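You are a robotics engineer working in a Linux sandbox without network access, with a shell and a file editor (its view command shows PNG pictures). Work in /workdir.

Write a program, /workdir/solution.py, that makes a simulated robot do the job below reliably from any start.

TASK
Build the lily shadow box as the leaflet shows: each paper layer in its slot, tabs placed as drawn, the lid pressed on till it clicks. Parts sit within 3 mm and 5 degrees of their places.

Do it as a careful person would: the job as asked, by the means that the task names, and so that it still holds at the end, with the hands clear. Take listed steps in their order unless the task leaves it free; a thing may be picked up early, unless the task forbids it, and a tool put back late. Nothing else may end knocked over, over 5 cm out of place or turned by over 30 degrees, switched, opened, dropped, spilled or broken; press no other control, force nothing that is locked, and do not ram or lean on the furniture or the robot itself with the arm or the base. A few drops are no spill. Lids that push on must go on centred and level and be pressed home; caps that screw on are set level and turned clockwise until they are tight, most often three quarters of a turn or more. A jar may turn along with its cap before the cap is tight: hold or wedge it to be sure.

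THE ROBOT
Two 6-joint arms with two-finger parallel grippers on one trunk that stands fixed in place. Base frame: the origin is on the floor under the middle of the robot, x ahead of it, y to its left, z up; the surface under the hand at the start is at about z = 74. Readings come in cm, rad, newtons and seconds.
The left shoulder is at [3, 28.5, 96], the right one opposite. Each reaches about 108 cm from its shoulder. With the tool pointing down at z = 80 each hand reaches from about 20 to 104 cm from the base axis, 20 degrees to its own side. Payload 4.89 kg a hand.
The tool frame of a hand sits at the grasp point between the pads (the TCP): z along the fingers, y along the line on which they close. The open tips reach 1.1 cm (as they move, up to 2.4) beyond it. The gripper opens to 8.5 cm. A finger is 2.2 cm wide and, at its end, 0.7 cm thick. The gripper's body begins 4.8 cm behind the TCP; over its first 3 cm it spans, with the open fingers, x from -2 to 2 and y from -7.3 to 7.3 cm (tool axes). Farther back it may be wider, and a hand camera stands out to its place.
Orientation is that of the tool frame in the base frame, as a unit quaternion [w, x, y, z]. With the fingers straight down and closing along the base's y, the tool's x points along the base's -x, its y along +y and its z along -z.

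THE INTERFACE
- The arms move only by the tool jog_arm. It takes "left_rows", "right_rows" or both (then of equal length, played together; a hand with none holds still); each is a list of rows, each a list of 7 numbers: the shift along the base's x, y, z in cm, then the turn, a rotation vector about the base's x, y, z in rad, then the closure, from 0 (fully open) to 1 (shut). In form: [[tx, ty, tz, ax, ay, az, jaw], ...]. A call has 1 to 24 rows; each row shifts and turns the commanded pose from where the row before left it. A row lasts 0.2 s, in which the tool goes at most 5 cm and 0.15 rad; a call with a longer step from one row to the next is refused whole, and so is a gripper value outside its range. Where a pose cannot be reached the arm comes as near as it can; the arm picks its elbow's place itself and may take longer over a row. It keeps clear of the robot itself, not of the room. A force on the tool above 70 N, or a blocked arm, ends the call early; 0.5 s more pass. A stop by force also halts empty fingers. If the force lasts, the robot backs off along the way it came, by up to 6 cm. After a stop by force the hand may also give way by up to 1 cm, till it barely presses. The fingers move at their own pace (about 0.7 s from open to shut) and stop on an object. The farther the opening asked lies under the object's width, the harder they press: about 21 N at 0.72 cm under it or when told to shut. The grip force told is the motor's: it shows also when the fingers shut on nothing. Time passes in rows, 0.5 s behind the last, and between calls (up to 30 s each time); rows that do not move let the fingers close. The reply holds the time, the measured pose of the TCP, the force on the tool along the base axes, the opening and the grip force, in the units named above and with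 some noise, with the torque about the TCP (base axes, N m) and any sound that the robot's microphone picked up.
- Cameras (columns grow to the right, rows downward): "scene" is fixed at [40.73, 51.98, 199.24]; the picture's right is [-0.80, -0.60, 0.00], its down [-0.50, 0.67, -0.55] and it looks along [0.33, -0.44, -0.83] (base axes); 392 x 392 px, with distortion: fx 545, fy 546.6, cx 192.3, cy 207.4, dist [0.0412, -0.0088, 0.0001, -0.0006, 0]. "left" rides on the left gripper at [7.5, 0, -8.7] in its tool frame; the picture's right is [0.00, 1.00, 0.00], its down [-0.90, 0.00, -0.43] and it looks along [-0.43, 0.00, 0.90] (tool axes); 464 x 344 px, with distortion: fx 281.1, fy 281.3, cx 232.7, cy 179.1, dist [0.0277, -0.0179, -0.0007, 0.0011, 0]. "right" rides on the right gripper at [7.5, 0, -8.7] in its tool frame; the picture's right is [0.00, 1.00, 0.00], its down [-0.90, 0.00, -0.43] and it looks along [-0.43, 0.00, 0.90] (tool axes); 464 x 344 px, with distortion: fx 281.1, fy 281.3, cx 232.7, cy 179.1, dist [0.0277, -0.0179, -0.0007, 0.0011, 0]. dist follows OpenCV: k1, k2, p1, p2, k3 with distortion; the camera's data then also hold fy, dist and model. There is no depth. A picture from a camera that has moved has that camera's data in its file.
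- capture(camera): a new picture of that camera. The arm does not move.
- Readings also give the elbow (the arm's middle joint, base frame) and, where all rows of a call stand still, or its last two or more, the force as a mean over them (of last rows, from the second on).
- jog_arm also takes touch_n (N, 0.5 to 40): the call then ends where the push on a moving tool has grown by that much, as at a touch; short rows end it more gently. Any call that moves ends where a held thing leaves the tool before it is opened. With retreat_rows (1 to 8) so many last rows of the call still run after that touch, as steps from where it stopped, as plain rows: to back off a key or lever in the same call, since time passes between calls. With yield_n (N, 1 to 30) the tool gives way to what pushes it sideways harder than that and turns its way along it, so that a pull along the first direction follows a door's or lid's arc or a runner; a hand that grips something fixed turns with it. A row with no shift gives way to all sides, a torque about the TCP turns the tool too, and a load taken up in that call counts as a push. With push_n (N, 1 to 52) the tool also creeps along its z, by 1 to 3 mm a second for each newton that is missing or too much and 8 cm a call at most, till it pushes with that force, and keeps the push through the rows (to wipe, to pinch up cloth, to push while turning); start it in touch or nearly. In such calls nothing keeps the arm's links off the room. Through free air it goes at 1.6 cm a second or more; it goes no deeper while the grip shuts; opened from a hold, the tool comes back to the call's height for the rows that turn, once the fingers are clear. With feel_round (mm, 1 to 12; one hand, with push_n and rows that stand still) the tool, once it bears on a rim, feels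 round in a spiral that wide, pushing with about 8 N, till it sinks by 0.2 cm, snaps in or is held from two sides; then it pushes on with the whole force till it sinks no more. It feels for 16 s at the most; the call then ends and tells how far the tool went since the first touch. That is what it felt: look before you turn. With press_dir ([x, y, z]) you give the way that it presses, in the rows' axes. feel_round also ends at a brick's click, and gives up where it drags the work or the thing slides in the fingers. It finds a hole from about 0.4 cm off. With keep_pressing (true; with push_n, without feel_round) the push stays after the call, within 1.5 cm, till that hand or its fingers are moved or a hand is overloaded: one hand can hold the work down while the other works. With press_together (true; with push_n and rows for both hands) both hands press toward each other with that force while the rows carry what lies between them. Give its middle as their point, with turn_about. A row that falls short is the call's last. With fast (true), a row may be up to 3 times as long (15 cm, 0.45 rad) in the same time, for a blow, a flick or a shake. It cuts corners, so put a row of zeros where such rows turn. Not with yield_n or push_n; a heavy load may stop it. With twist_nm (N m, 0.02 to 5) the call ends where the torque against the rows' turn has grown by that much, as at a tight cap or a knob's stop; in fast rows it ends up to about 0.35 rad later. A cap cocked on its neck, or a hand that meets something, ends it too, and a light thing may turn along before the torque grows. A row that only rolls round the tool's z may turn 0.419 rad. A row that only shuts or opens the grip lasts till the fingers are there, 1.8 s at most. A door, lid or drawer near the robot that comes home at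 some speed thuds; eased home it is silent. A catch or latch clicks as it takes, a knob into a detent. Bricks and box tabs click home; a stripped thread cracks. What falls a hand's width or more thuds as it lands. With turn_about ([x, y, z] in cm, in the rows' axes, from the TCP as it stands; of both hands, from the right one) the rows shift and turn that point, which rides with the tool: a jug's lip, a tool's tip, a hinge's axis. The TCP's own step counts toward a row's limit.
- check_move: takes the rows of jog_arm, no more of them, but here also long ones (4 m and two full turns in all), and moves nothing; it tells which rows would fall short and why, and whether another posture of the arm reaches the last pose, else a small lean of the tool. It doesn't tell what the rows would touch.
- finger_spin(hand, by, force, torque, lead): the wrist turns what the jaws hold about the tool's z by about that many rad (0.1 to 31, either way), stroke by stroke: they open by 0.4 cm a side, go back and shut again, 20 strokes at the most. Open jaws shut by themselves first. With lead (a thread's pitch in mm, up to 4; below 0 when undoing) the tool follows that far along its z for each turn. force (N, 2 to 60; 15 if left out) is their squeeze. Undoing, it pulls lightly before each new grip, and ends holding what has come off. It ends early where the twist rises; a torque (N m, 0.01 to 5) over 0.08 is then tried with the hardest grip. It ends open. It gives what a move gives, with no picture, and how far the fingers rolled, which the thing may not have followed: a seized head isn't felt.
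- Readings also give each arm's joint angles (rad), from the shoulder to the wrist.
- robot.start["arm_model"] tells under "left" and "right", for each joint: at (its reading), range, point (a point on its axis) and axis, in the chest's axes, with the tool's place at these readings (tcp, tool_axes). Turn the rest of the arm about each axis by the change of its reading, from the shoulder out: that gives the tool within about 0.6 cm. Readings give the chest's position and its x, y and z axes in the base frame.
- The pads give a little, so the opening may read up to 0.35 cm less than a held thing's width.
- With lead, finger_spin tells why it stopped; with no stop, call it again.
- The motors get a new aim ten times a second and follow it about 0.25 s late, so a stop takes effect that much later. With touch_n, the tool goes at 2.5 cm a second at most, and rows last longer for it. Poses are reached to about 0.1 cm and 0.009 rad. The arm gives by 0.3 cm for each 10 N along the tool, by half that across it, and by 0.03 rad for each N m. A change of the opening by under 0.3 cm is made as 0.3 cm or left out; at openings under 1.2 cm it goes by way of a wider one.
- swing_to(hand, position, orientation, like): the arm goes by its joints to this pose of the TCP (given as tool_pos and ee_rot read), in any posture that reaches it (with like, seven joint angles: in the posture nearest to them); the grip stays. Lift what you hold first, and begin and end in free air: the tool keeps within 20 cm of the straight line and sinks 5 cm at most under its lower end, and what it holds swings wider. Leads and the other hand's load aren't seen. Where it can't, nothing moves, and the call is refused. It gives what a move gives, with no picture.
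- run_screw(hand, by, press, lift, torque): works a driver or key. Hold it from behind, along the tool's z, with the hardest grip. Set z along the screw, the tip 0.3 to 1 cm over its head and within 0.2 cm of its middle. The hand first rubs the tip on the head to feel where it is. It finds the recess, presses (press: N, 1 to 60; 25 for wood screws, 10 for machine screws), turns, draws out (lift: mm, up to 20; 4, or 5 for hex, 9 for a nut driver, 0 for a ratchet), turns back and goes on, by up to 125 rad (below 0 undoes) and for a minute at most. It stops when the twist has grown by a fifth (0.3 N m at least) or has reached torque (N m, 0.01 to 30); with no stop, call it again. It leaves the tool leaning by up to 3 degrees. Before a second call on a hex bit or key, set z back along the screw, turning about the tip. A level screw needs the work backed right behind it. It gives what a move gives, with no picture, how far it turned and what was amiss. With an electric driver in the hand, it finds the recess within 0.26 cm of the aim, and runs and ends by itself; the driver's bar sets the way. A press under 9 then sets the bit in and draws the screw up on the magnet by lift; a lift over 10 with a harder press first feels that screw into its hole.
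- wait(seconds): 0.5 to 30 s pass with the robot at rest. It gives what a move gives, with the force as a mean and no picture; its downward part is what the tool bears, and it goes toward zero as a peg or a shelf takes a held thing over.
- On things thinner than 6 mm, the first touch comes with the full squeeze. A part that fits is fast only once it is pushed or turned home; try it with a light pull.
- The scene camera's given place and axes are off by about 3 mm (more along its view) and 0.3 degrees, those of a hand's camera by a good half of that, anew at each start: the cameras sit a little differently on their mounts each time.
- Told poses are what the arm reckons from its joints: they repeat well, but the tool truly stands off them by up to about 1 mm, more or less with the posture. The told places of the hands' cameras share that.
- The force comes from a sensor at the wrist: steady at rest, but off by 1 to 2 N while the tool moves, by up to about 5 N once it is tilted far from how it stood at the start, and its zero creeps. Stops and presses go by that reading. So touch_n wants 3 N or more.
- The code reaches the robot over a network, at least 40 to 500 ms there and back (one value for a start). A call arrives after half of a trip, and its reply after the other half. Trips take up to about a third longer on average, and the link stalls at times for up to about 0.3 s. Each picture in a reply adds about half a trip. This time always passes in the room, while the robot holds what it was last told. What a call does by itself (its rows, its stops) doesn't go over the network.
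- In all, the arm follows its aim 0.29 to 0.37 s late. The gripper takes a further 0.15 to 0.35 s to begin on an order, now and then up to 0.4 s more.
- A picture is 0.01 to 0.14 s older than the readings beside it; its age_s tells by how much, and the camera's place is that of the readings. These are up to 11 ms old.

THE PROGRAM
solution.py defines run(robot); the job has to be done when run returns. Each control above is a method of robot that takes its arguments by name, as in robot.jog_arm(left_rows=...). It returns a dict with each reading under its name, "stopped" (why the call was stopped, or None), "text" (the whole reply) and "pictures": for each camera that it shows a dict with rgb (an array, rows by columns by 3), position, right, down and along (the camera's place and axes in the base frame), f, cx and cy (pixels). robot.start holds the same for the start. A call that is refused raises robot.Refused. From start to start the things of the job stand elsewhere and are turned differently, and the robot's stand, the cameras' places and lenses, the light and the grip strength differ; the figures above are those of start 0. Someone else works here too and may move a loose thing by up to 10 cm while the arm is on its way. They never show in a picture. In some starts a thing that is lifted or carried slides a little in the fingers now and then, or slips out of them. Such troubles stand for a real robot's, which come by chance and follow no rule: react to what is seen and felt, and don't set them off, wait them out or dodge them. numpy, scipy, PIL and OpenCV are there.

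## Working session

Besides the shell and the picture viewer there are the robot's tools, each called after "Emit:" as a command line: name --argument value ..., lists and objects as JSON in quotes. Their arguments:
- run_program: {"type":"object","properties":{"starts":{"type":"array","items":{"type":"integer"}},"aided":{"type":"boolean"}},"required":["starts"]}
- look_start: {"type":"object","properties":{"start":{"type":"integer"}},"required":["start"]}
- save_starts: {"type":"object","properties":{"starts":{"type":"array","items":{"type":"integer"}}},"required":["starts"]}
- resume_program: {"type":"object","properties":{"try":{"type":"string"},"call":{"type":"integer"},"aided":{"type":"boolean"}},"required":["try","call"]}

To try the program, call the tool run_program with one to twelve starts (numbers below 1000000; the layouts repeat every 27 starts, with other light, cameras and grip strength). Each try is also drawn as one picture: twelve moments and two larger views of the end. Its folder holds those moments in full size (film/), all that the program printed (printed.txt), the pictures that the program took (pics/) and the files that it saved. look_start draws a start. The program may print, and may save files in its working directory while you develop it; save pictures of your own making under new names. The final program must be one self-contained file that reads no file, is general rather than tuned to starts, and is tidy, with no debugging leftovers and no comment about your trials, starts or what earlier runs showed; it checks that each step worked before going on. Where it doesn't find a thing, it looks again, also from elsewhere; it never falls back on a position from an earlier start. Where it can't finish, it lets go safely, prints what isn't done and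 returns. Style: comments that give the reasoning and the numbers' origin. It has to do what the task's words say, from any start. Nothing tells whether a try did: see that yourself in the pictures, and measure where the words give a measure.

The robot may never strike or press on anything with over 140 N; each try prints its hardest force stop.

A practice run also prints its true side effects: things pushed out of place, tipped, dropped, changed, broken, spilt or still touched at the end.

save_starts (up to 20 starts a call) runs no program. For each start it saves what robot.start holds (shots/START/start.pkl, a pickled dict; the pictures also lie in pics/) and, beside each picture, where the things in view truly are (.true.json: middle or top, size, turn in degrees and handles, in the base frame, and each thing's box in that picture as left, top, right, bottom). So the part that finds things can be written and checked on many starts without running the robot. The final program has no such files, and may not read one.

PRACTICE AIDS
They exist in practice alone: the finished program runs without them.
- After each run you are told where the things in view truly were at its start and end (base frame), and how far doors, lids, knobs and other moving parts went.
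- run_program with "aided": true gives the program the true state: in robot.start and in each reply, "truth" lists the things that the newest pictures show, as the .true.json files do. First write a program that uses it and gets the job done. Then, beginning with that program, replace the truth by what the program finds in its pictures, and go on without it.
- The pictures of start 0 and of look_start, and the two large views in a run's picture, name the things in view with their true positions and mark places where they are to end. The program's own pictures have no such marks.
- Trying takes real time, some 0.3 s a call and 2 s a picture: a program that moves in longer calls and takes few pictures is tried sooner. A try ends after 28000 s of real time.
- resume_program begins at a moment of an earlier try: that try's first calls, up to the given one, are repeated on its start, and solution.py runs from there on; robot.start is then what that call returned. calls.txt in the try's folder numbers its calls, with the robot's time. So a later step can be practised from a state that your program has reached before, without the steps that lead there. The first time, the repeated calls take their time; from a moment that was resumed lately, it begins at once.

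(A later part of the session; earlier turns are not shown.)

```bash
cd /workdir; cat src/10_geometry* src/20_shapes* src/30_vision*
```

```text
"""Builds the lily shadow box: eight paper layers into their slots, then the lid.

The hand cameras find box, lid, racks and layers by fitting their known shapes to the pictures. The box
is drawn to where both hands reach it from above. Each layer is taken by its tab, lined up over its slot
while the other hand watches, lowered by feel, and looked at once more when it has been let go. The lid
is lined up in the same way and pressed till it clicks. A part that has fallen is looked for and picked
up again, with a hand-over if it lies so that it can't be taken by its tab or handle.
"""
import contextlib
import functools
import itertools
from collections import namedtuple

import cv2
import numpy as np
from scipy.ndimage import gaussian_filter
from scipy.optimize import linear_sum_assignment
from scipy.spatial.transform import Rotation

# ----------------------------------------------------------------------------------------------
# Poses are 4x4 matrices in cm; angles are in rad.
# ----------------------------------------------------------------------------------------------
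X, Y, Z = np.eye(3)


def unit(v):
    return np.asarray(v, float) / np.linalg.norm(v)


def pose(position=(0, 0, 0), turn=(0, 0, 0)):
    """Pose from a position and a rotation vector."""
    T = np.eye(4)
    T[:3, :3] = Rotation.from_rotvec(turn).as_matrix()
    T[:3, 3] = position
    return T


def frame(position, x, z):
    """Pose with the given z axis and its x axis as near as possible to the given one."""
    z = unit(z)
    x = unit(x - z * np.dot(x, z))
    T = np.eye(4)
    T[:3] = np.column_stack([x, np.cross(z, x), z, position])
    return T


def shifted(T, by):
    """The pose moved along the base axes."""
    return pose(by) @ T


def inverse(T):
    return np.linalg.inv(T)


def apply(T, points):
    return np.asarray(points, float) @ T[:3, :3].T + T[:3, 3]


def step(A, B):
    """Shift and rotation vector, in base axes, that lead from pose A to pose B."""
    return B[:3, 3] - A[:3, 3], Rotation.from_matrix(B[:3, :3] @ A[:3, :3].T).as_rotvec()


def gap(A, B):
    """Distance and angle between two poses."""
    shift, turn = step(A, B)
    return np.linalg.norm(shift), np.linalg.norm(turn)


def yaw_of(T):
    return np.arctan2(T[1, 0], T[0, 0])


def wrap(angle):
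    return (angle + np.pi) % (2 * np.pi) - np.pi


def all_of(*axes):
    """All combinations of the axes' values, one a row."""
    return np.stack(np.meshgrid(*axes, indexing="ij"), -1).reshape(-1, len(axes)).astype(float)


# ----------------------------------------------------------------------------------------------
# The kit. Sizes (cm) are measured from close pictures of the parts.
# Box, lid and rack: origin under the middle, z up, x along the layers, front (window) toward -y.
# Layer: origin over the middle at the height of the tab's top, x to the right, y up, z to the front.
# ----------------------------------------------------------------------------------------------
TABLE_Z = 74.0
WORK_DEPTH = 95.0       # the leaflet stands farther away than this
BOX_HALF, BOX_INNER, BOX_HEIGHT, BOX_FLOOR = (7.51, 4.41), (6.71, 3.8), 12.8, 1.0
BAND_HALF, BAND_Z = (7.85, 4.75), (11.4, 12.0)      # the wooden band on which the lid comes to rest
WINDOW_HALF, WINDOW_BOTTOM = 5.9, 1.8
SLOT_PITCH = 0.9
LID_HALF, LID_HEIGHT, LID_WALL, HANDLE_HALF, HANDLE_TOP = (7.85, 4.75), 3.4, 0.3, (3.0, 0.7), 5.8
RACK_HALF, RACK_PLATE, RACK_PITCH, RAIL_HALF, RAIL_TOP, RAIL_WALL = (7.5, 11.5), 0.8, 6.0, (7.2, 0.74), 2.2, 0.4
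LAYER_HALF, LAYER_HEIGHT, LAYER_THICK, BAR, TAB_HALF, TAB_HEIGHT = 6.6, 13.6, 0.4, 0.9, 1.2, 1.8

# Steps 2 to 9 of the leaflet: from the back wall to the window, each with the place of its tab
# as seen through the window.
TABS = {"cream": 4.2, "blue": 1.4, "teal": -1.4, "pink": -4.2,
        "red": 4.2, "yellow": 1.4, "green": -1.4, "black": -4.2}
# Rectangles (x from, x to, y from, y to), mirrored in x, that cover the thin picture in each frame.
PICTURES = {"cream": [(0, 5.7, -12.7, -2.7)],
            "blue": [(0, 5.7, -12.7, -7.0)],
            "teal": [(1.8, 5.7, -12.2, -6.0), (1.8, 3.4, -6.0, -3.8)],
            "pink": [(0, 1.6, -7.5, -2.7), (0, 4.7, -10.5, -7.5)],
            "red": [(0, 4.7, -8.3, -5.0), (0, 1.6, -12.7, -8.3)],
            "yellow": [(0, 2.3, -10.0, -5.5), (0, 0.2, -12.7, -10.0)],
            "green": [(1.4, 5.4, -12.7, -8.8)],
            "black": [(2.8, 5.7, -5.4, -2.7), (2.8, 5.7, -12.7, -10.0)]}
UPRIGHT = frame((0, 0, 0), X, -Y)       # a layer that stands in box or rack, facing the front
FACINGS = np.eye(4), pose(turn=np.pi * Y)

# Colours relative to the table's, which takes out light and white balance:
# log(red / green), log(blue / green), green.
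COLOURS = {"table": (0.0, 0.0, 0.9), "white": (-0.13, 0.15, 1.45), "wood": (0.06, -0.22, 1.15),
           "cream": (-0.11, 0.0, 1.5), "black": (-0.1, 0.2, 0.33), "yellow": (0.0, -0.8, 1.35),
           "pink": (0.15, 0.29, 1.2), "red": (1.0, 0.5, 0.4), "blue": (-0.45, 0.48, 0.85),
           "teal": (-0.9, 0.07, 0.75), "green": (-0.55, -0.6, 0.85)}


def cuboid(half, z):
    return np.array([-half[0], -half[1], z[0]]), np.array([half[0], half[1], z[1]])


def outline(half, spacing):
    """Points along a rectangle round the origin."""
    xs, ys = (np.linspace(-h, h, int(2 * h / spacing) + 2) for h in half)
    return [(x, y) for x in xs for y in (ys[0], ys[-1])] + [(x, y) for x in (xs[0], xs[-1]) for y in ys[1:-1]]


def grid(half, spacing):
    """Points that fill a rectangle round the origin."""
    return list(itertools.product(*(np.linspace(-h, h, int(2 * h / spacing) + 2) for h in half)))


def walls(half, thick, z):
    """Four cuboids, inside a rectangle round the origin."""
    return [np.sort([[*corner, z[0]], [*(corner - 2 * t * half - n * thick), z[1]]], axis=0)
            for n, t in ((X[:2], Y[:2]), (-X[:2], Y[:2]), (Y[:2], X[:2]), (-Y[:2], X[:2]))
            for corner in [(n + t) * half]]


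def skin(solids, spacing):
    """Points on the faces of cuboids."""
    points = []
    for low, high in solids:
        block = np.stack(np.meshgrid(*(np.linspace(a, b, int((b - a) / spacing) + 2) for a, b in zip(low, high))), -1)
        points.append(block[((block == low) | (block == high)).any(axis=-1)])
    return np.concatenate(points)


class Shape:
    """What is known of a part: the cuboids that it is made of (pieces), fewer that do for hiding
    things (solids), edges to fit, and colour marks (point, colour, weight) for the coarse search."""

    def __init__(self):
        self.pieces, self.solids, self.marks = [], [], []
        self.edges = np.zeros((0, 4, 3))        # point, direction, normal of face 1 and of face 2
        self.cues, self.creases = np.array([], str), np.array([], bool)

    def points(self):
        return skin(self.pieces, 0.5)

    def middle(self):
        return (self.points.min(axis=0) + self.points.max(axis=0)) / 2

    def add_edge(self, a, b, face1, face2, cue, crease=False):
        """The cue names the image feature that is higher on face 1 than beyond the edge. A crease
        shows whenever face 1 does; other edges are used only where they are the part's outline."""
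        a, b = np.array(a, float), np.array(b, float)
        length = np.linalg.norm(b - a)
        spots = np.linspace(0.3, length - 0.3, max(int(length / 0.4), 1))
        rows = [(a + unit(b - a) * s, unit(b - a), face1, face2) for s in spots]
        self.edges = np.concatenate([self.edges, rows])
        self.cues = np.append(self.cues, [cue] * len(rows))
        self.creases = np.append(self.creases, [crease] * len(rows))

    def add_solid(self, low, high, cue=None, skip=()):
        """A cuboid and, with a cue, its edges except those of the faces whose normals are in skip."""
        self.solids.append((np.array(low, float), np.array(high, float)))
        if cue is None:
            return
        for i, j, k in ((0, 1, 2), (0, 2, 1), (1, 2, 0)):
            for si, sj in itertools.product((-1, 1), repeat=2):
                faces = si * np.eye(3)[i], sj * np.eye(3)[j]
                if high[k] - low[k] < 1 or any(f @ s > 0 for f in faces for s in skip):
                    continue
                a = np.where(faces[0] + faces[1] > 0, high, low)
                self.add_edge(a, a + np.eye(3)[k] * (high[k] - low[k]), *faces, cue)

    def add_marks(self, points, z, colour, weight):
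        self.marks += [(np.array([x, y, z]), colour, weight / len(points)) for x, y in points]


def sides(half, z):
    """Ends and outward normal of the four sides of a level rectangle."""
    for n, t in ((X, Y), (-X, Y), (Y, X), (-Y, X)):
        middle, along = n * [*half, 0] + z * Z, t * [*half, 0]
        yield middle - along, middle + along, n


def box_shape():
    s = Shape()
    (x, y), (xi, yi), top = BOX_HALF, BOX_INNER, BOX_HEIGHT
    sides_of_box = walls(BOX_HALF, np.subtract(BOX_HALF, BOX_INNER), (0, top))
    s.pieces = sides_of_box + walls(BAND_HALF, 0.3, BAND_Z)
    s.solids = sides_of_box + [cuboid(BAND_HALF, BAND_Z)]
    for a, b, n in sides(BOX_HALF, top):
        s.add_edge(a, b, Z, n, "light")
    for a, b, n in sides(BOX_INNER, top):
        s.add_edge(a, b, Z, -n, "light", crease=True)
    for a, b, n in sides(BOX_HALF, BAND_Z[1]):
        s.add_edge(a, b, n, -Z, "cold", crease=True)
    for a, b, n in sides(BOX_HALF, 0):
        s.add_edge(a, b, n, -Z, "light", crease=True)
    for sx, sy in itertools.product((-1, 1), repeat=2):
        s.add_edge((sx * x, sy * y, 0.5), (sx * x, sy * y, BAND_Z[0] - 0.5), sx * X, sy * Y, "light")
    # A bright ring at the rim's height, darker on both sides of it, over walls that hide the table.
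    s.add_marks(outline(((x + xi) / 2, (y + yi) / 2), 1.0), top, "light", 2.0)
    s.add_marks(outline((x + 0.7, y + 0.7), 1.0), top, "light", -1.0)
    s.add_marks(outline((xi - 0.6, yi - 0.6), 1.0), top, "light", -1.0)
    s.add_marks(outline(BOX_INNER, 3.0), 6.0, "table", -0.3)
    return s


def lid_shape():
    s = Shape()
    s.add_solid(*cuboid(LID_HALF, (0, LID_HEIGHT)), "light")
    s.add_solid(*cuboid(HANDLE_HALF, (LID_HEIGHT, HANDLE_TOP)))
    top = cuboid(LID_HALF, (LID_HEIGHT - 0.4, LID_HEIGHT))
    s.pieces = walls(LID_HALF, LID_WALL, (0, LID_HEIGHT)) + [top, s.solids[1]]
    s.add_marks(outline(np.subtract(LID_HALF, 0.7), 1.0), LID_HEIGHT, "white", 1.0)
    s.add_marks(outline(np.add(LID_HALF, 0.7), 1.0), LID_HEIGHT, "white", -0.8)
    s.add_marks(grid(np.subtract(HANDLE_HALF, 0.4), 0.6), HANDLE_TOP, "wood", 0.6)
    return s


def layer_shape(name):
    s = Shape()
    half, tab = LAYER_THICK / 2, TABS[name]
    s.add_solid((-LAYER_HALF, -LAYER_HEIGHT, -half), (LAYER_HALF, -TAB_HEIGHT, half), name)
    s.add_solid((tab - TAB_HALF, -TAB_HEIGHT, -half), (tab + TAB_HALF, 0, half), name, skip=[-Y])
    middle, reach = (LAYER_HEIGHT + TAB_HEIGHT) / 2, (LAYER_HEIGHT - TAB_HEIGHT) / 2
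    s.pieces = [bar - middle * Y for bar in walls((LAYER_HALF, reach), BAR, (-half, half))] + [s.solids[1]]
    s.pieces += [np.sort([[sign * x0, y0, -0.05], [sign * x1, y1, 0.05]], axis=0)
                 for x0, x1, y0, y1 in PICTURES[name] for sign in (1, -1)]
    for inset, weight in ((BAR / 2, 1.0), (-0.5, -1.0)):    # on the frame, and beside it
        ring = outline((LAYER_HALF - inset, reach - inset), 1.0)
        s.add_marks([(x, y - middle) for x, y in ring], 0, name, weight)
    for side, weight in ((1, 0.2), (-1, -0.2)):             # the tab tells front from back
        s.add_marks([(side * tab + x, y - TAB_HEIGHT / 2) for x, y in grid((0.8, 0.5), 0.8)], 0, name, weight)
    window = np.subtract(grid((LAYER_HALF - 1.6, reach - 1.6), 1.6), (0, middle))
    xs, ys = np.abs(window[:, 0]), window[:, 1]
    outside = np.min([np.max([x0 - xs, xs - x1, y0 - ys, ys - y1], axis=0)
                      for x0, x1, y0, y1 in PICTURES[name]], axis=0)
    s.add_marks(window[outside < 0], 0, name, 0.3)          # the picture tells up from down
    s.add_marks(window[outside > 0.3], 0, name, -0.3)
    return s


LAYERS = {name: layer_shape(name) for name in TABS}


def in_rack(place):
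    """Pose of a layer in the rack's frame; places count from the front."""
    return pose((0, (place - 1.5) * RACK_PITCH, RACK_PLATE + LAYER_HEIGHT)) @ UPRIGHT


def in_box(name):
    """Pose of a layer that is home, in the box's frame."""
    slot = list(TABS).index(name)
    return pose((0, (3.5 - slot) * SLOT_PITCH, BOX_FLOOR + LAYER_HEIGHT)) @ UPRIGHT


def rack_shape(filled):
    """A rack with layers in these places."""
    s = Shape()
    s.add_solid(*cuboid(RACK_HALF, (0, RACK_PLATE)))
    s.pieces = s.solids[:1]
    for a, b, n in sides(RACK_HALF, RACK_PLATE):
        s.add_edge(a, b, Z, n, "warm", crease=True)
    for place in range(4):
        along = in_rack(place)[1, 3] * Y
        s.add_solid(*np.add(cuboid(RAIL_HALF, (RACK_PLATE, RAIL_TOP)), along))
        s.pieces += [wall + along for wall in walls(RAIL_HALF, RAIL_WALL, (RACK_PLATE, RAIL_TOP))]
        for a, b, n in sides(RAIL_HALF, RAIL_TOP):
            s.add_edge(a + along, b + along, Z, n, "light", crease=True)
    s.add_marks(outline(np.subtract(RACK_HALF, 0.7), 1.5), RACK_PLATE, "wood", 1.0)
    s.add_marks(outline(np.add(RACK_HALF, 0.8), 1.5), RACK_PLATE, "wood", -1.0)
    for place in filled:
        y, top = in_rack(place)[1, 3], RACK_PLATE + LAYER_HEIGHT - TAB_HEIGHT
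        bar = np.linspace(-6, 6, 9)
        s.add_marks([(x, y) for x in bar], top - 0.4, "paper", 0.4)
        s.add_marks([(x, y + dy) for x in bar for dy in (-1.5, 1.5)], top + 0.6, "paper", -0.2)
        s.add_marks([(x, y) for x in (-6.15, 6.15)], top - 4, "paper", 0.15)
    return s


# ----------------------------------------------------------------------------------------------
# Seeing: a coarse search by colour, then a fit of the parts' edges in one or more pictures.
# ----------------------------------------------------------------------------------------------
# How far things may be off a guess, along and about x, y and z:
ON_TABLE = (0.6, 0.6, 0.05, 0, 0, 0.05)             # a thing that stands on the table,
ANYHOW = (0.6, 0.6, 0.6, 0.1, 0.1, 0.1)             # one that has fallen,
NEARLY = (0.2, 0.2, 0.2, 0.015, 0.015, 0.015)       # one that was fitted before,
IN_RACK = (0.25, 0.05, 0.4, 0.03, 0.02, 0)          # a layer that leans in its rail,
IN_HAND = (0.5, 0, 0.3, 0, 0.08, 0)                 # a thing that lies flat between the pads (tool axes),
MOUNT = (0.2, 0.2, 0.4, 0.004, 0.004, 0.004)        # a camera on its mount,
SWAY = (0.07, 0.07, 0.07, 0.0007, 0.0007, 0.0007)   # and the arm under it, in one picture.
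TAB_SHOWS = 0.22    # see tab_shows
FOUND, SURE = 0.55, 0.75    # supports: a part in full view has 0.75 or more, one that is partly covered less


class Guess:
    """A pose to be fitted, with how far it may be off (0: not at all) along and about the axes
    of a pivot, which is the pose itself unless another is given."""

    def __init__(self, T, spread=(0,) * 6, pivot=None):
< truncated lines 323-512 >
...(xs, ys, indexing="ij"), np.zeros((len(xs), len(ys)))], -1)
    maps = {}
    for z in {p[2] for p, _, _ in shape.marks}:
        points = apply(base, plane + z * Z)
        looks = [(v, v.project(points)[0], v.sees(points.reshape(-1, 3)).reshape(plane.shape[:2])) for v in views]
        seen = sum(ok.astype(np.float32) for _, _, ok in looks)
        for colour in {c for p, c, _ in shape.marks if p[2] == z}:
            # Out of sight counts as plain table.
            plain = float(colour in ("light", "table"))
            total = sum((sample(v.feature(colour), uv) - plain) * ok for v, uv, ok in looks)
            maps[z, colour] = total / np.maximum(seen, 1)
    scores = np.zeros((len(angles), 2 * nx + 1, 2 * ny + 1), np.float32)
    for score, angle in zip(scores, angles):
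        turn = pose(turn=angle * Z)[:2, :2]
        for p, colour, weight in shape.marks:
            i, j = margin + np.round(turn @ p[:2] / cell).astype(int)
            score += weight * maps[p[2], colour][i:i + 2 * nx + 1, j:j + 2 * ny + 1]
    found, apart = [], int(apart / cell)
    for _ in range(count):
        k, i, j = np.unravel_index(scores.argmax(), scores.shape)
        found.append((float(scores[k, i, j]), base @ pose(((i - nx) * cell, (j - ny) * cell, 0), angles[k] * Z)))
        scores[:, max(i - apart, 0):i + apart + 1, max(j - apart, 0):j + apart + 1] = -9
    return found


def search_space(shape, views, middle, half, scenery, whites, table, guesses, count=8, cell=0.5):
    """Poses for a part that may lie anyhow within +-half of a point. Each cell of that space is
    rated by how many of the views that see it show the part's colour there; the marks are then
    moved through the cells from many random beginnings. Returns the best poses, and the guesses,
    as [(score, pose)]."""
    axes = [np.arange(m - h, m + h, cell) for m, h in zip(middle, half)] + [TABLE_Z + np.arange(-0.8, 29, cell)]
    cells, size = all_of(*axes), np.array([len(axis) for axis in axes])
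    marks, colours, weights = map(np.array, zip(*shape.marks))
    ratings = {colour: np.zeros(len(cells), np.float32) for colour in dict.fromkeys(colours)}
    pixels, inside = zip(*(v.project(cells) for v in views))
    pixels, inside = np.array(pixels, np.float32).reshape(len(views), size[0], -1, 2), np.array(inside)
    for colour, rating in ratings.items():
        shows = np.array([sample(v.shows(colour, whites), uv).ravel() for v, uv in zip(views, pixels)]) * inside
        some = (shows.sum(axis=0) > 0.25 * inside.sum(axis=0)) & (cells[:, 2] > TABLE_Z - 0.5)
        seen = np.array([v.sees(cells[some], scenery) for v in views])
        if colour in ("cream", "white"):        # a bright floor looks like these
            seen &= [over_table(v.behind(cells[some]), table) for v in views]
        rating[some] = ((shows[:, some] * seen).sum(axis=0) / np.maximum(seen.sum(axis=0) + 0.5, 2.5)) ** 2
    first = np.array([list(ratings).index(colour) for colour in colours]) * len(cells)
    own = marks[weights > 0]
    centre, rng = own.mean(axis=0), np.random.default_rng(0)
    corners = np.concatenate([all_of(*np.transpose(solid)) for solid in shape.solids]) - centre

    def rate(turns, places, blur):
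        """Scores of these poses of the marks' centre, after lifting them out of the table."""
        places[:, 2] = np.maximum(places[:, 2], TABLE_Z - (turns[:, 2] @ corners.T).min(axis=1))
        spots = (marks - centre) @ turns.transpose(0, 2, 1) + places[:, None]
        index = np.clip(np.rint((spots - cells[0]) / cell).astype(int), 0, size - 1)
        return blurred[blur][first + index @ (size[1] * size[2], size[2], 1)] @ weights * over_table(places, table)

    def climb(turns, places, blur, stride):
        scores = rate(turns, places, blur)
        for stride in np.geomspace(stride, stride / 4, 80):
            new = (Rotation.from_rotvec(rng.normal(0, stride / 8, places.shape)).as_matrix() @ turns,
                   places + rng.normal(0, stride, places.shape))
            new_scores = rate(*new, blur)
            better = new_scores > scores
            turns[better], places[better], scores[better] = new[0][better], new[1][better], new_scores[better]
        return turns, places, scores

    def best(turns, places, scores, count, apart):
        """So many distinct poses at one spot, and half as many elsewhere, as a spot may only look right."""
        chosen = []
        for k in np.argsort(-scores):
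            away = np.linalg.norm(places[chosen] - places[k], axis=1)
            unlike = away + 7 * np.abs(turns[chosen] - turns[k]).max(axis=(1, 2))
            if len(chosen) < 1.5 * count and (away < 12).sum() < count and (unlike > apart).all():
                chosen.append(k)
        return turns[chosen], places[chosen], scores[chosen]

    blurred = {blur: np.concatenate([gaussian_filter(r.reshape(size), blur / cell).ravel() for r in ratings.values()])
               for blur in (0.6, 0.2)}
    odds = ratings[colours[0]].astype(float) ** 2 * over_table(cells, table) + 1e-12
    # A fallen part mostly stands about as it was held (the first guess), or lies on a face.
    quarters, many = Rotation.create_group("O").as_matrix(), 7000
    anyhow = Rotation.from_quat(rng.normal(size=(many, 4))).as_matrix()
    as_held = Rotation.from_rotvec(rng.normal(0, 0.3, (many, 3))).as_matrix() @ guesses[0][:3, :3]
    lying = Rotation.from_rotvec(rng.uniform(0, 7, (many, 1)) * Z).as_matrix() @ rng.choice(quarters, many)
    turns = np.concatenate([anyhow, as_held, lying])
    places = cells[rng.choice(len(cells), len(turns), p=odds / odds.sum())]
    places -= np.einsum("nij,nj->ni", turns, rng.choice(own, len(turns)) - centre)
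    keep = np.argsort(-rate(turns, places, 0.6))[:600]
    turns, places, _ = best(*climb(turns[keep], places[keep], 0.6, 0.9), 16, 3)
    # A part that fits one way nearly fits when turned over or by a quarter, so try all those.
    turns, places = (turns[:, None] @ quarters).reshape(-1, 3, 3), places.repeat(len(quarters), axis=0)
    found = best(*climb(turns, places, 0.2, 0.35), count, 2)
    return ([(score, frame(place - R @ centre, R[:, 0], R[:, 2])) for R, place, score in zip(*found)]
            + [(rate(T[None, :3, :3], apply(T, [centre]), 0.2)[0], T) for T in guesses])


def find_edges(view, body, others, reach):
    """Look across each visible edge sample of the body, within reach pixels, for the edge in the
    picture. Returns the samples' points, outward normals in the picture, the offsets found along
    these, their weights (0 where nothing was found) and the edge length that each stands for."""
    shape, T = body.shape, body.T
    points = apply(T, shape.edges[:, 0])
    along, face1, face2 = (shape.edges[:, k] @ T[:3, :3].T for k in (1, 2, 3))
    to_eye = view.T[:3, 3] - points
    to_eye /= np.linalg.norm(to_eye, axis=1, keepdims=True)
    shows1, shows2 = (face1 * to_eye).sum(axis=1), (face2 * to_eye).sum(axis=1)
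    use = np.where(shape.creases, shows1 > 0.15, shows1 * shows2 < 0)
    use[use] = view.sees((points + 0.06 * (face1 + face2) + 0.3 * to_eye)[use], [body, *others])
    outward = np.where(shape.creases[:, None], face2, face1 + face2)[use]
    points, along, cues = points[use], along[use], shape.cues[use]
    if not len(points):
        return points, np.zeros((0, 2)), *np.zeros((3, 0))
    uv = view.project(points)[0]
    tangent = view.project(points + 0.4 * along)[0] - uv
    length = np.linalg.norm(tangent, axis=1)
    tangent /= length[:, None] + 1e-9
    normal = tangent[:, ::-1] * [1, -1]
    normal *= np.sign(((view.project(points + 0.1 * outward)[0] - uv) * normal).sum(axis=1))[:, None]

    offsets = np.arange(-reach - 1, reach + 1.01, 0.5)
    lines = [uv[:, None] + offsets[:, None] * normal[:, None] + s * tangent[:, None] for s in (-1.2, 0, 1.2)]
    if reach > 2:       # far from the answer, only an edge of the right kind will do
        profile = np.zeros(lines[0].shape[:2])
        for cue in set(cues):
            profile[cues == cue] = np.mean([sample(view.feature(cue), line[cues == cue]) for line in lines], axis=0)
        slope = profile[:, :-2] - profile[:, 2:]
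    else:               # near it, the plain colour change places the edge without bias
        profile = np.mean([sample(view.image, line) for line in lines], axis=0)
        slope = np.linalg.norm(profile[:, :-2] - profile[:, 2:], axis=-1)
    offsets = offsets[2:-2]
    before, middle, after = slope[:, :-2], slope[:, 1:-1], slope[:, 2:]
    peaks = np.where((middle >= before) & (middle > after), middle, 0) * np.exp(-(offsets / reach) ** 2 / 2)
    best = np.arange(len(points)), peaks.argmax(axis=1)
    before, middle, after = before[best], middle[best], after[best]
    offset = offsets[best[1]] + np.clip(0.25 * (after - before) / (2 * middle - before - after + 1e-9), -0.5, 0.5)
    weight = np.clip((peaks[best] - 0.025) / 0.1, 0, 1)     # camera grain gives slopes up to about 0.025
    return points, normal, offset, weight, np.minimum(length, 5)


def fit(views, bodies, scenery=(), reaches=(8, 6, 4, 3, 2, 1.5, 1.5)):
    """Move the bodies and cameras, as far as their spreads allow, till the bodies' edges lie on
    the pictures' (robust Gauss-Newton). The scenery only hides things."""
    guesses = list({id(g): g for g in [*bodies, *(v.mount for v in views), *(v.sway for v in views)]}.values())
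    column = {id(g): slice(6 * k, 6 * k + 6) for k, g in enumerate(guesses)}
    stiffness = np.concatenate([1 / np.maximum(g.spread, 1e-7) ** 2 for g in guesses])
    for reach in reaches:
        rows, offsets, weights, lengths, owners = [], [], [], [], []
        for view, (index, body) in itertools.product(views, enumerate(bodies)):
            others = [b for b in [*bodies, *scenery] if b is not body]
            points, normal, offset, weight, length = find_edges(view, body, others, reach)
            seen, own = apply(inverse(view.T), points), apply(inverse(body.pivot), points)
            # How the edge moves along its normal in the picture as the point moves before the camera.
            pull = np.column_stack([normal, -(normal * seen[:, :2]).sum(axis=1) / seen[:, 2]])
            pull *= view.focal[0] / seen[:, 2:]
            own_pull = pull @ view.T[:3, :3].T @ body.pivot[:3, :3]
            row = np.zeros((len(points), len(stiffness)))
            row[:, column[id(body)]] = np.hstack([own_pull, np.cross(own, own_pull)])
            row[:, column[id(view.mount)]] = row[:, column[id(view.sway)]] = -np.hstack([pull, np.cross(seen, pull)])
            for table, values in zip((rows, offsets, weights, lengths, owners),
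                                     (row, offset, weight, length, np.full(len(points), index))):
                table.append(values)
        rows, offsets, weights, lengths, owners = map(np.concatenate, (rows, offsets, weights, lengths, owners))
        so_far, move = np.concatenate([g.change for g in guesses]), np.zeros(len(stiffness))
        for scale in np.geomspace(reach, 0.25 * reach, 5):
            trust = weights * lengths / (1 + ((offsets - rows @ move) / scale) ** 2) ** 2
            move = np.linalg.solve((rows.T * trust) @ rows + np.diag(stiffness),
                                   rows.T @ (trust * offsets) - stiffness * so_far)
        for g in guesses:
            g.change = g.change + move[column[id(g)]]
    hits = (np.abs(offsets - rows @ move) < 0.7) * np.minimum(2 * weights, 1) * lengths
    for index, body in enumerate(bodies):
        body.seen = hits[owners == index].sum()
        body.support = body.seen / max(lengths[owners == index].sum(), 1)


def sideways_support(shape, T, views, scenery):
    """A layer's frame is nearly square, so it may pass for one at T when it is turned by a quarter."""
    centre = pose((0, -(LAYER_HEIGHT + TAB_HEIGHT) / 2, 0))
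    bodies = [Body(shape, T @ centre @ pose(turn=turn * Z) @ inverse(centre), (0.6, 0.6, 0.1, 0, 0, 0.05), T @ centre)
              for turn in (np.pi / 2, -np.pi / 2)]
    for body in bodies:
        fit(views, [body], scenery)
    return max(body.support for body in bodies)


def tab_shows(name, T, views, scenery):
    """How clearly the views agree on the layer's colour at the tab of a layer at T, and not just above it.
    That is 0.3 or more where the layer is there, 0.2 at most if it is a slot off, raised or turned round."""

    def colour_at(heights):
        points = apply(T, all_of(TABS[name] + np.array([-0.7, 0, 0.7]), heights, [0]))
        shares = [sample(v.feature(name), v.project(points)[0][None]).mean()
                  for v in views if v.sees(points, scenery).all()]
        return np.quantile(shares, 0.25) ** 2 if len(shares) > 1 else 0

    return colour_at((-1.1, -0.5)) - colour_at((0.8, 1.3))


def window_in_front(views, box, scenery):
    """Above 0 if the window is on the side of the box that its pose calls the front. Across the
    window's border the colour changes by 0.3 of the table's or more, on the back wall by 0.1 at most."""
    border = [((sign * WINDOW_HALF, z), (-sign, 0)) for sign in (1, -1) for z in np.linspace(2.6, 10.2, 10)]
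    border += [((x, WINDOW_BOTTOM), (0, 1)) for x in np.linspace(-5, 5, 12)]
    spots, inward = np.moveaxis(np.array(border), 1, 0)
    vote = 0.0
    for view, sign, y in itertools.product(views, (1, -1), (BOX_HALF[1] + 0.05, BOX_INNER[1] - 0.05)):
        pair = [apply(box.T, np.insert(spots + d * inward, 1, -sign * y, axis=1)) for d in (0.45, -0.4)]
        inside, outside = (sample(view.image, view.project(points)[0][None])[0] for points in pair)
        seen = view.sees(pair[0], [box, *scenery]) & view.sees(pair[1], [box, *scenery])
        vote += sign * (np.minimum(np.linalg.norm(inside - outside, axis=1), 0.4) - 0.2)[seen].sum()
    return vote


def table_edges(views):
    """The x of the table's front edge and the y of its right and left edges: the lines along which
    the colour changes most steadily. An edge that doesn't show counts as at the end of the view."""

    def edge(across, along, axes):
        points = all_of(across, along, [TABLE_Z])[:, axes].reshape(len(across), len(along), 3)
        change, seen = np.zeros((2, len(across) - 4))
        for view in views:
            colours = sample(view.image, view.project(points)[0])
            ok = view.sees(points.reshape(-1, 3)).reshape(points.shape[:2])
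            ok = ok[4:] & ok[:-4]
            change += (np.minimum(np.linalg.norm(colours[4:] - colours[:-4], axis=-1), 0.2) * ok).sum(axis=1)
            seen += ok.sum(axis=1)
        change = change / np.maximum(seen, 15)
        best = np.argmax(change > 0.9 * change.max()) if change.max() > 0.12 else np.flatnonzero(seen >= 15)[-1]
        return across[best + 2]

    # Each is looked for from the table outward.
    front = edge(np.arange(72, 48, -0.5), np.arange(-50, 50, 1.0), [0, 1, 2])
    return front, *(edge(sign * np.arange(52, 75, 0.5), front + np.arange(2, 25, 0.5), [1, 0, 2]) for sign in (-1, 1))
```

```bash
cd /workdir; sed -n 15,215p src/30_vision.py
```

```text
class Guess:
    """A pose to be fitted, with how far it may be off (0: not at all) along and about the axes
    of a pivot, which is the pose itself unless another is given."""

    def __init__(self, T, spread=(0,) * 6, pivot=None):
        self.place(T, spread, pivot)

    def place(self, T, spread=(0,) * 6, pivot=None):
        self.prior = T if pivot is None else pivot
        self.offset, self.spread, self.change = inverse(self.prior) @ T, np.array(spread, float), np.zeros(6)

    @property
    def pivot(self):
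        return self.prior @ pose(self.change[:3], self.change[3:])

    @property
    def T(self):
        return self.pivot @ self.offset


class Body(Guess):
    """A part at a guessed pose. After a fit, support is the share of its edges in view that were
    found where the pose puts them, and seen is the length of those in pixels."""

    def __init__(self, shape, T, spread=(0,) * 6, pivot=None):
        super().__init__(T, spread, pivot)
        self.shape, self.support, self.seen = shape, 0.0, 0.0

    @property
    def points(self):
        return apply(self.T, self.shape.points)

    @property
    def middle(self):
        return apply(self.T, self.shape.middle)


class Camera:
    """How a camera sits off its told place, and the colour in which it last showed the table."""

    def __init__(self):
        self.mount, self.table_tint = Guess(np.eye(4)), None


def gripper_solids(width):
    """Hull of a gripper in its tool frame: the two pads, finger links, knuckles, body, camera."""
    tip, solids = tip_reach(width), []
    for half, thick, back in ((1.1, 0.7, 0), (1.5, 2.0, 1.8), (1.3, 4.0, 4.3)):
        for sign in (1, -1):
            corners = [-half, sign * width / 2, tip - 7.5], [half, sign * (width / 2 + thick), tip - back]
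            solids.append(np.sort(corners, axis=0))
    solids += [cuboid((2.0, 5.3 + width / 4), (-6.3, -4.8)), cuboid((2.0, 6.4 + width / 9), (-10.3, -6.3))]
    return np.array(solids + [cuboid((4.0, 4.0), (-30, -7.8)), ((2.0, -3.0, -12.0), (10.0, 3.0, -7.5))])


def tip_reach(width):
    """How far the finger tips stand beyond the TCP: 2.4 cm shut, 1.1 cm open, on an arc between."""
    return 2.4 - 1.3 * (width / 8.5) ** 2.5


def hidden(points, eye, T, solids):
    """Which of the points are hidden from the eye by cuboids given in the frame T."""
    back = inverse(T)
    points = apply(back, points)
    rays = apply(back, eye) - points + 1e-9
    out = np.zeros(len(points), bool)
    for low, high in solids:
        a, b = (low - points) / rays, (high - points) / rays
        enter, leave = np.minimum(a, b).max(axis=1), np.maximum(a, b).min(axis=1)
        out |= (enter < leave) & (leave > 0) & (enter < 1)
    return out


def sample(image, uv):
    uv = np.asarray(uv, np.float32)
    return cv2.remap(image, uv[..., 0], uv[..., 1], cv2.INTER_CUBIC, borderMode=cv2.BORDER_REPLICATE)


class View:
    """A picture, its camera, and the grippers ([(tool pose, opening)]) that may be in the way."""

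    def __init__(self, picture, camera, grippers):
        self.told = frame(picture["position"], np.array(picture["right"]), picture["along"])
        self.mount = camera.mount
        self.sway = Guess(np.eye(4), SWAY)
        self.focal = np.array([picture["f"], picture.get("fy", picture["f"])])
        self.centre = np.array([picture["cx"], picture["cy"]])
        self.distortion = picture.get("dist", np.zeros(5))
        self.blockers = [(T, gripper_solids(width)[:-1] + [[-0.2], [0.2]]) for T, width in grippers]
        rgb = np.asarray(picture["rgb"], np.float32) + 2
        self.size = np.array(rgb.shape[1::-1])
        red, blue, green = camera.table_tint = self.table_tint(rgb, camera.table_tint)
        self.image = rgb / np.exp(5 * green + np.array([red, 0, blue], np.float32)).astype(np.float32)
        self.glare = rgb.max(axis=-1) > 248
        self.features = {}

    @property
    def T(self):
        return self.told @ self.mount.T @ self.sway.T

    def project(self, points):
        """Pixels of base-frame points, and which of them lie in the picture."""
        p = apply(inverse(self.T), points)
        depth = np.maximum(p[..., 2], 0.1)
        x, y = np.clip(p[..., 0] / depth, -1.5, 1.5), np.clip(p[..., 1] / depth, -1.5, 1.5)
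        k1, k2, p1, p2, k3 = self.distortion
        r2 = x * x + y * y
        radial = 1 + r2 * (k1 + r2 * (k2 + r2 * k3))
        uv = self.centre + self.focal * np.stack([x * radial + 2 * p1 * x * y + p2 * (r2 + 2 * x * x),
                                                  y * radial + p1 * (r2 + 2 * y * y) + 2 * p2 * x * y], -1)
        return uv, (p[..., 2] > 2) & ((uv > 2) & (uv < self.size - 3)).all(axis=-1)

    def sees(self, points, bodies=()):
        """Which points lie in the picture and behind neither a gripper nor one of the bodies."""
        ok = self.project(points)[1]
        eye = self.T[:3, 3]
        for T, solids in self.blockers:
            ok[ok] = ~hidden(points[ok], eye, T, solids)
        for body in bodies:
            behind = np.flatnonzero(ok)[hidden(points[ok], eye, body.T, body.shape.solids)]
            if len(behind):
                ok[behind] = ~hidden(points[behind], eye, body.T, body.shape.pieces)
        return ok

    def behind(self, points):
        """Where the lines of sight through the points meet the table's level."""
        eye = self.T[:3, 3]
        return eye + (points - eye) * (eye[2] - TABLE_Z) / np.maximum(eye[2] - points[:, 2:], 0.1)

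    def table_tint(self, rgb, last):
        """The commonest colour where the table top is in the picture, as log(red / green),
        log(blue / green) and a fifth of log(green). A camera keeps its colour cast, so after its
        first picture, which shows mostly bare table, only colours near the last one count."""
        points = all_of(np.arange(64, 100, 0.7), np.arange(-55, 55, 0.7), [TABLE_Z])
        uv, inside = self.project(points)
        uv = np.round(uv[inside]).astype(int)
        pixels = cv2.GaussianBlur(rgb, (0, 0), 1)
        logs = np.log(pixels[uv[:, 1], uv[:, 0]] if len(uv) > 200 else pixels[::8, ::8].reshape(-1, 3))
        tints = np.column_stack([logs[:, 0] - logs[:, 1], logs[:, 2] - logs[:, 1], 0.2 * logs[:, 1]])
        if last is not None:
            tints = tints[(np.abs(tints - last) < (0.06, 0.06, 0.12)).all(axis=1)]
            if len(tints) < 30:
                return last
        tries = tints[::len(tints) // 100 + 1]
        for _ in range(4):
            weights = np.exp(-((tints - tries[:, None]) ** 2).sum(axis=2) / (2 * 0.03 ** 2))
            tries = weights @ tints / weights.sum(axis=1, keepdims=True)
        return tries[weights.sum(axis=1).argmax()]

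    def feature(self, name):
        """An image that is high where the picture is light, warm, cold, or of one of the COLOURS."""
        if not self.features:
            r, g, b = np.moveaxis(cv2.GaussianBlur(self.image, (0, 0), 0.6), -1, 0)
            warm = 3 * (r - b) / (r + b)
            self.features = {"light": np.minimum((g + b) / 2, 1.8), "warm": warm, "cold": -warm}
            tint = np.stack([np.log(r / g), np.log(b / g), np.log(g)], -1)
            odds = {}
            for colour, (rg, bg, level) in COLOURS.items():
                # Strong colours fade with blur and glare, so they get a wider range than pale ones.
                spread = 0.06 + 0.22 * np.hypot(rg + 0.07, bg - 0.07)
                off = (tint - [rg, bg, np.log(level)]) / [spread, spread, 0.35]
                odds[colour] = np.exp(-0.5 * (off ** 2).sum(axis=-1))
            total = sum(odds.values()) + 0.02
            self.features.update({colour: (o / total).astype(np.float32) for colour, o in odds.items()})
            self.features["glare"] = self.features["white"] * self.glare
            # Overexposed, cream looks white. In the shade the table's light makes it warmer as it gets darker.
            off = np.linalg.norm(tint[..., :2] - (-0.035, -0.075) - tint[..., 2:] * (-0.1, 0.13), axis=-1) / 0.035
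            shaded = (np.exp(-0.5 * off ** 2) * (g > 1)).astype(np.float32)
            self.features["cream"] = np.maximum(self.features["cream"] + self.features["glare"], shaded)
            self.features["paper"] = sum(self.features[colour] for colour in TABS)
        return self.features[name]

    def shows(self, colour, whites):
        """An image that is 1 where the colour is the likeliest one. Glare on the white bodies isn't cream."""
        image = self.feature(colour)
        if colour == "cream":
            known = np.zeros_like(image)
            for body in whites:
                cv2.fillConvexPoly(known, cv2.convexHull(self.project(body.points)[0].astype(np.int32)), 1)
            image = image - self.feature("glare") * cv2.dilate(known, np.ones((5, 5)))
        return np.clip(3 * image - 0.9, 0, 1)


def over_table(points, table):
    front, right, left = table
    return (points[..., 0] > front) & (points[..., 1] > right) & (points[..., 1] < left)


def search(shape, views, base, half, angles, count=1, apart=2, cell=0.5):
    """Slide the shape's marks over the xy plane of `base` (+-half) and turn them about its z.
    Returns the best distinct places as [(score, pose)]."""
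    margin = int(max(np.hypot(*p[:2]) for p, _, _ in shape.marks) / cell) + 2
    nx, ny = (int(h / cell) for h in half)
    xs, ys = (np.arange(-n - margin, n + margin + 1) * cell for n in (nx, ny))
    plane = np.stack([*np.meshgrid(xs, ys, indexing="ij"), np.zeros((len(xs), len(ys)))], -1)
    maps = {}
    for z in {p[2] for p, _, _ in shape.marks}:
        points = apply(base, plane + z * Z)
        looks = [(v, v.project(points)[0], v.sees(points.reshape(-1, 3)).reshape(plane.shape[:2])) for v in views]
        seen = sum(ok.astype(np.float32) for _, _, ok in looks)
```

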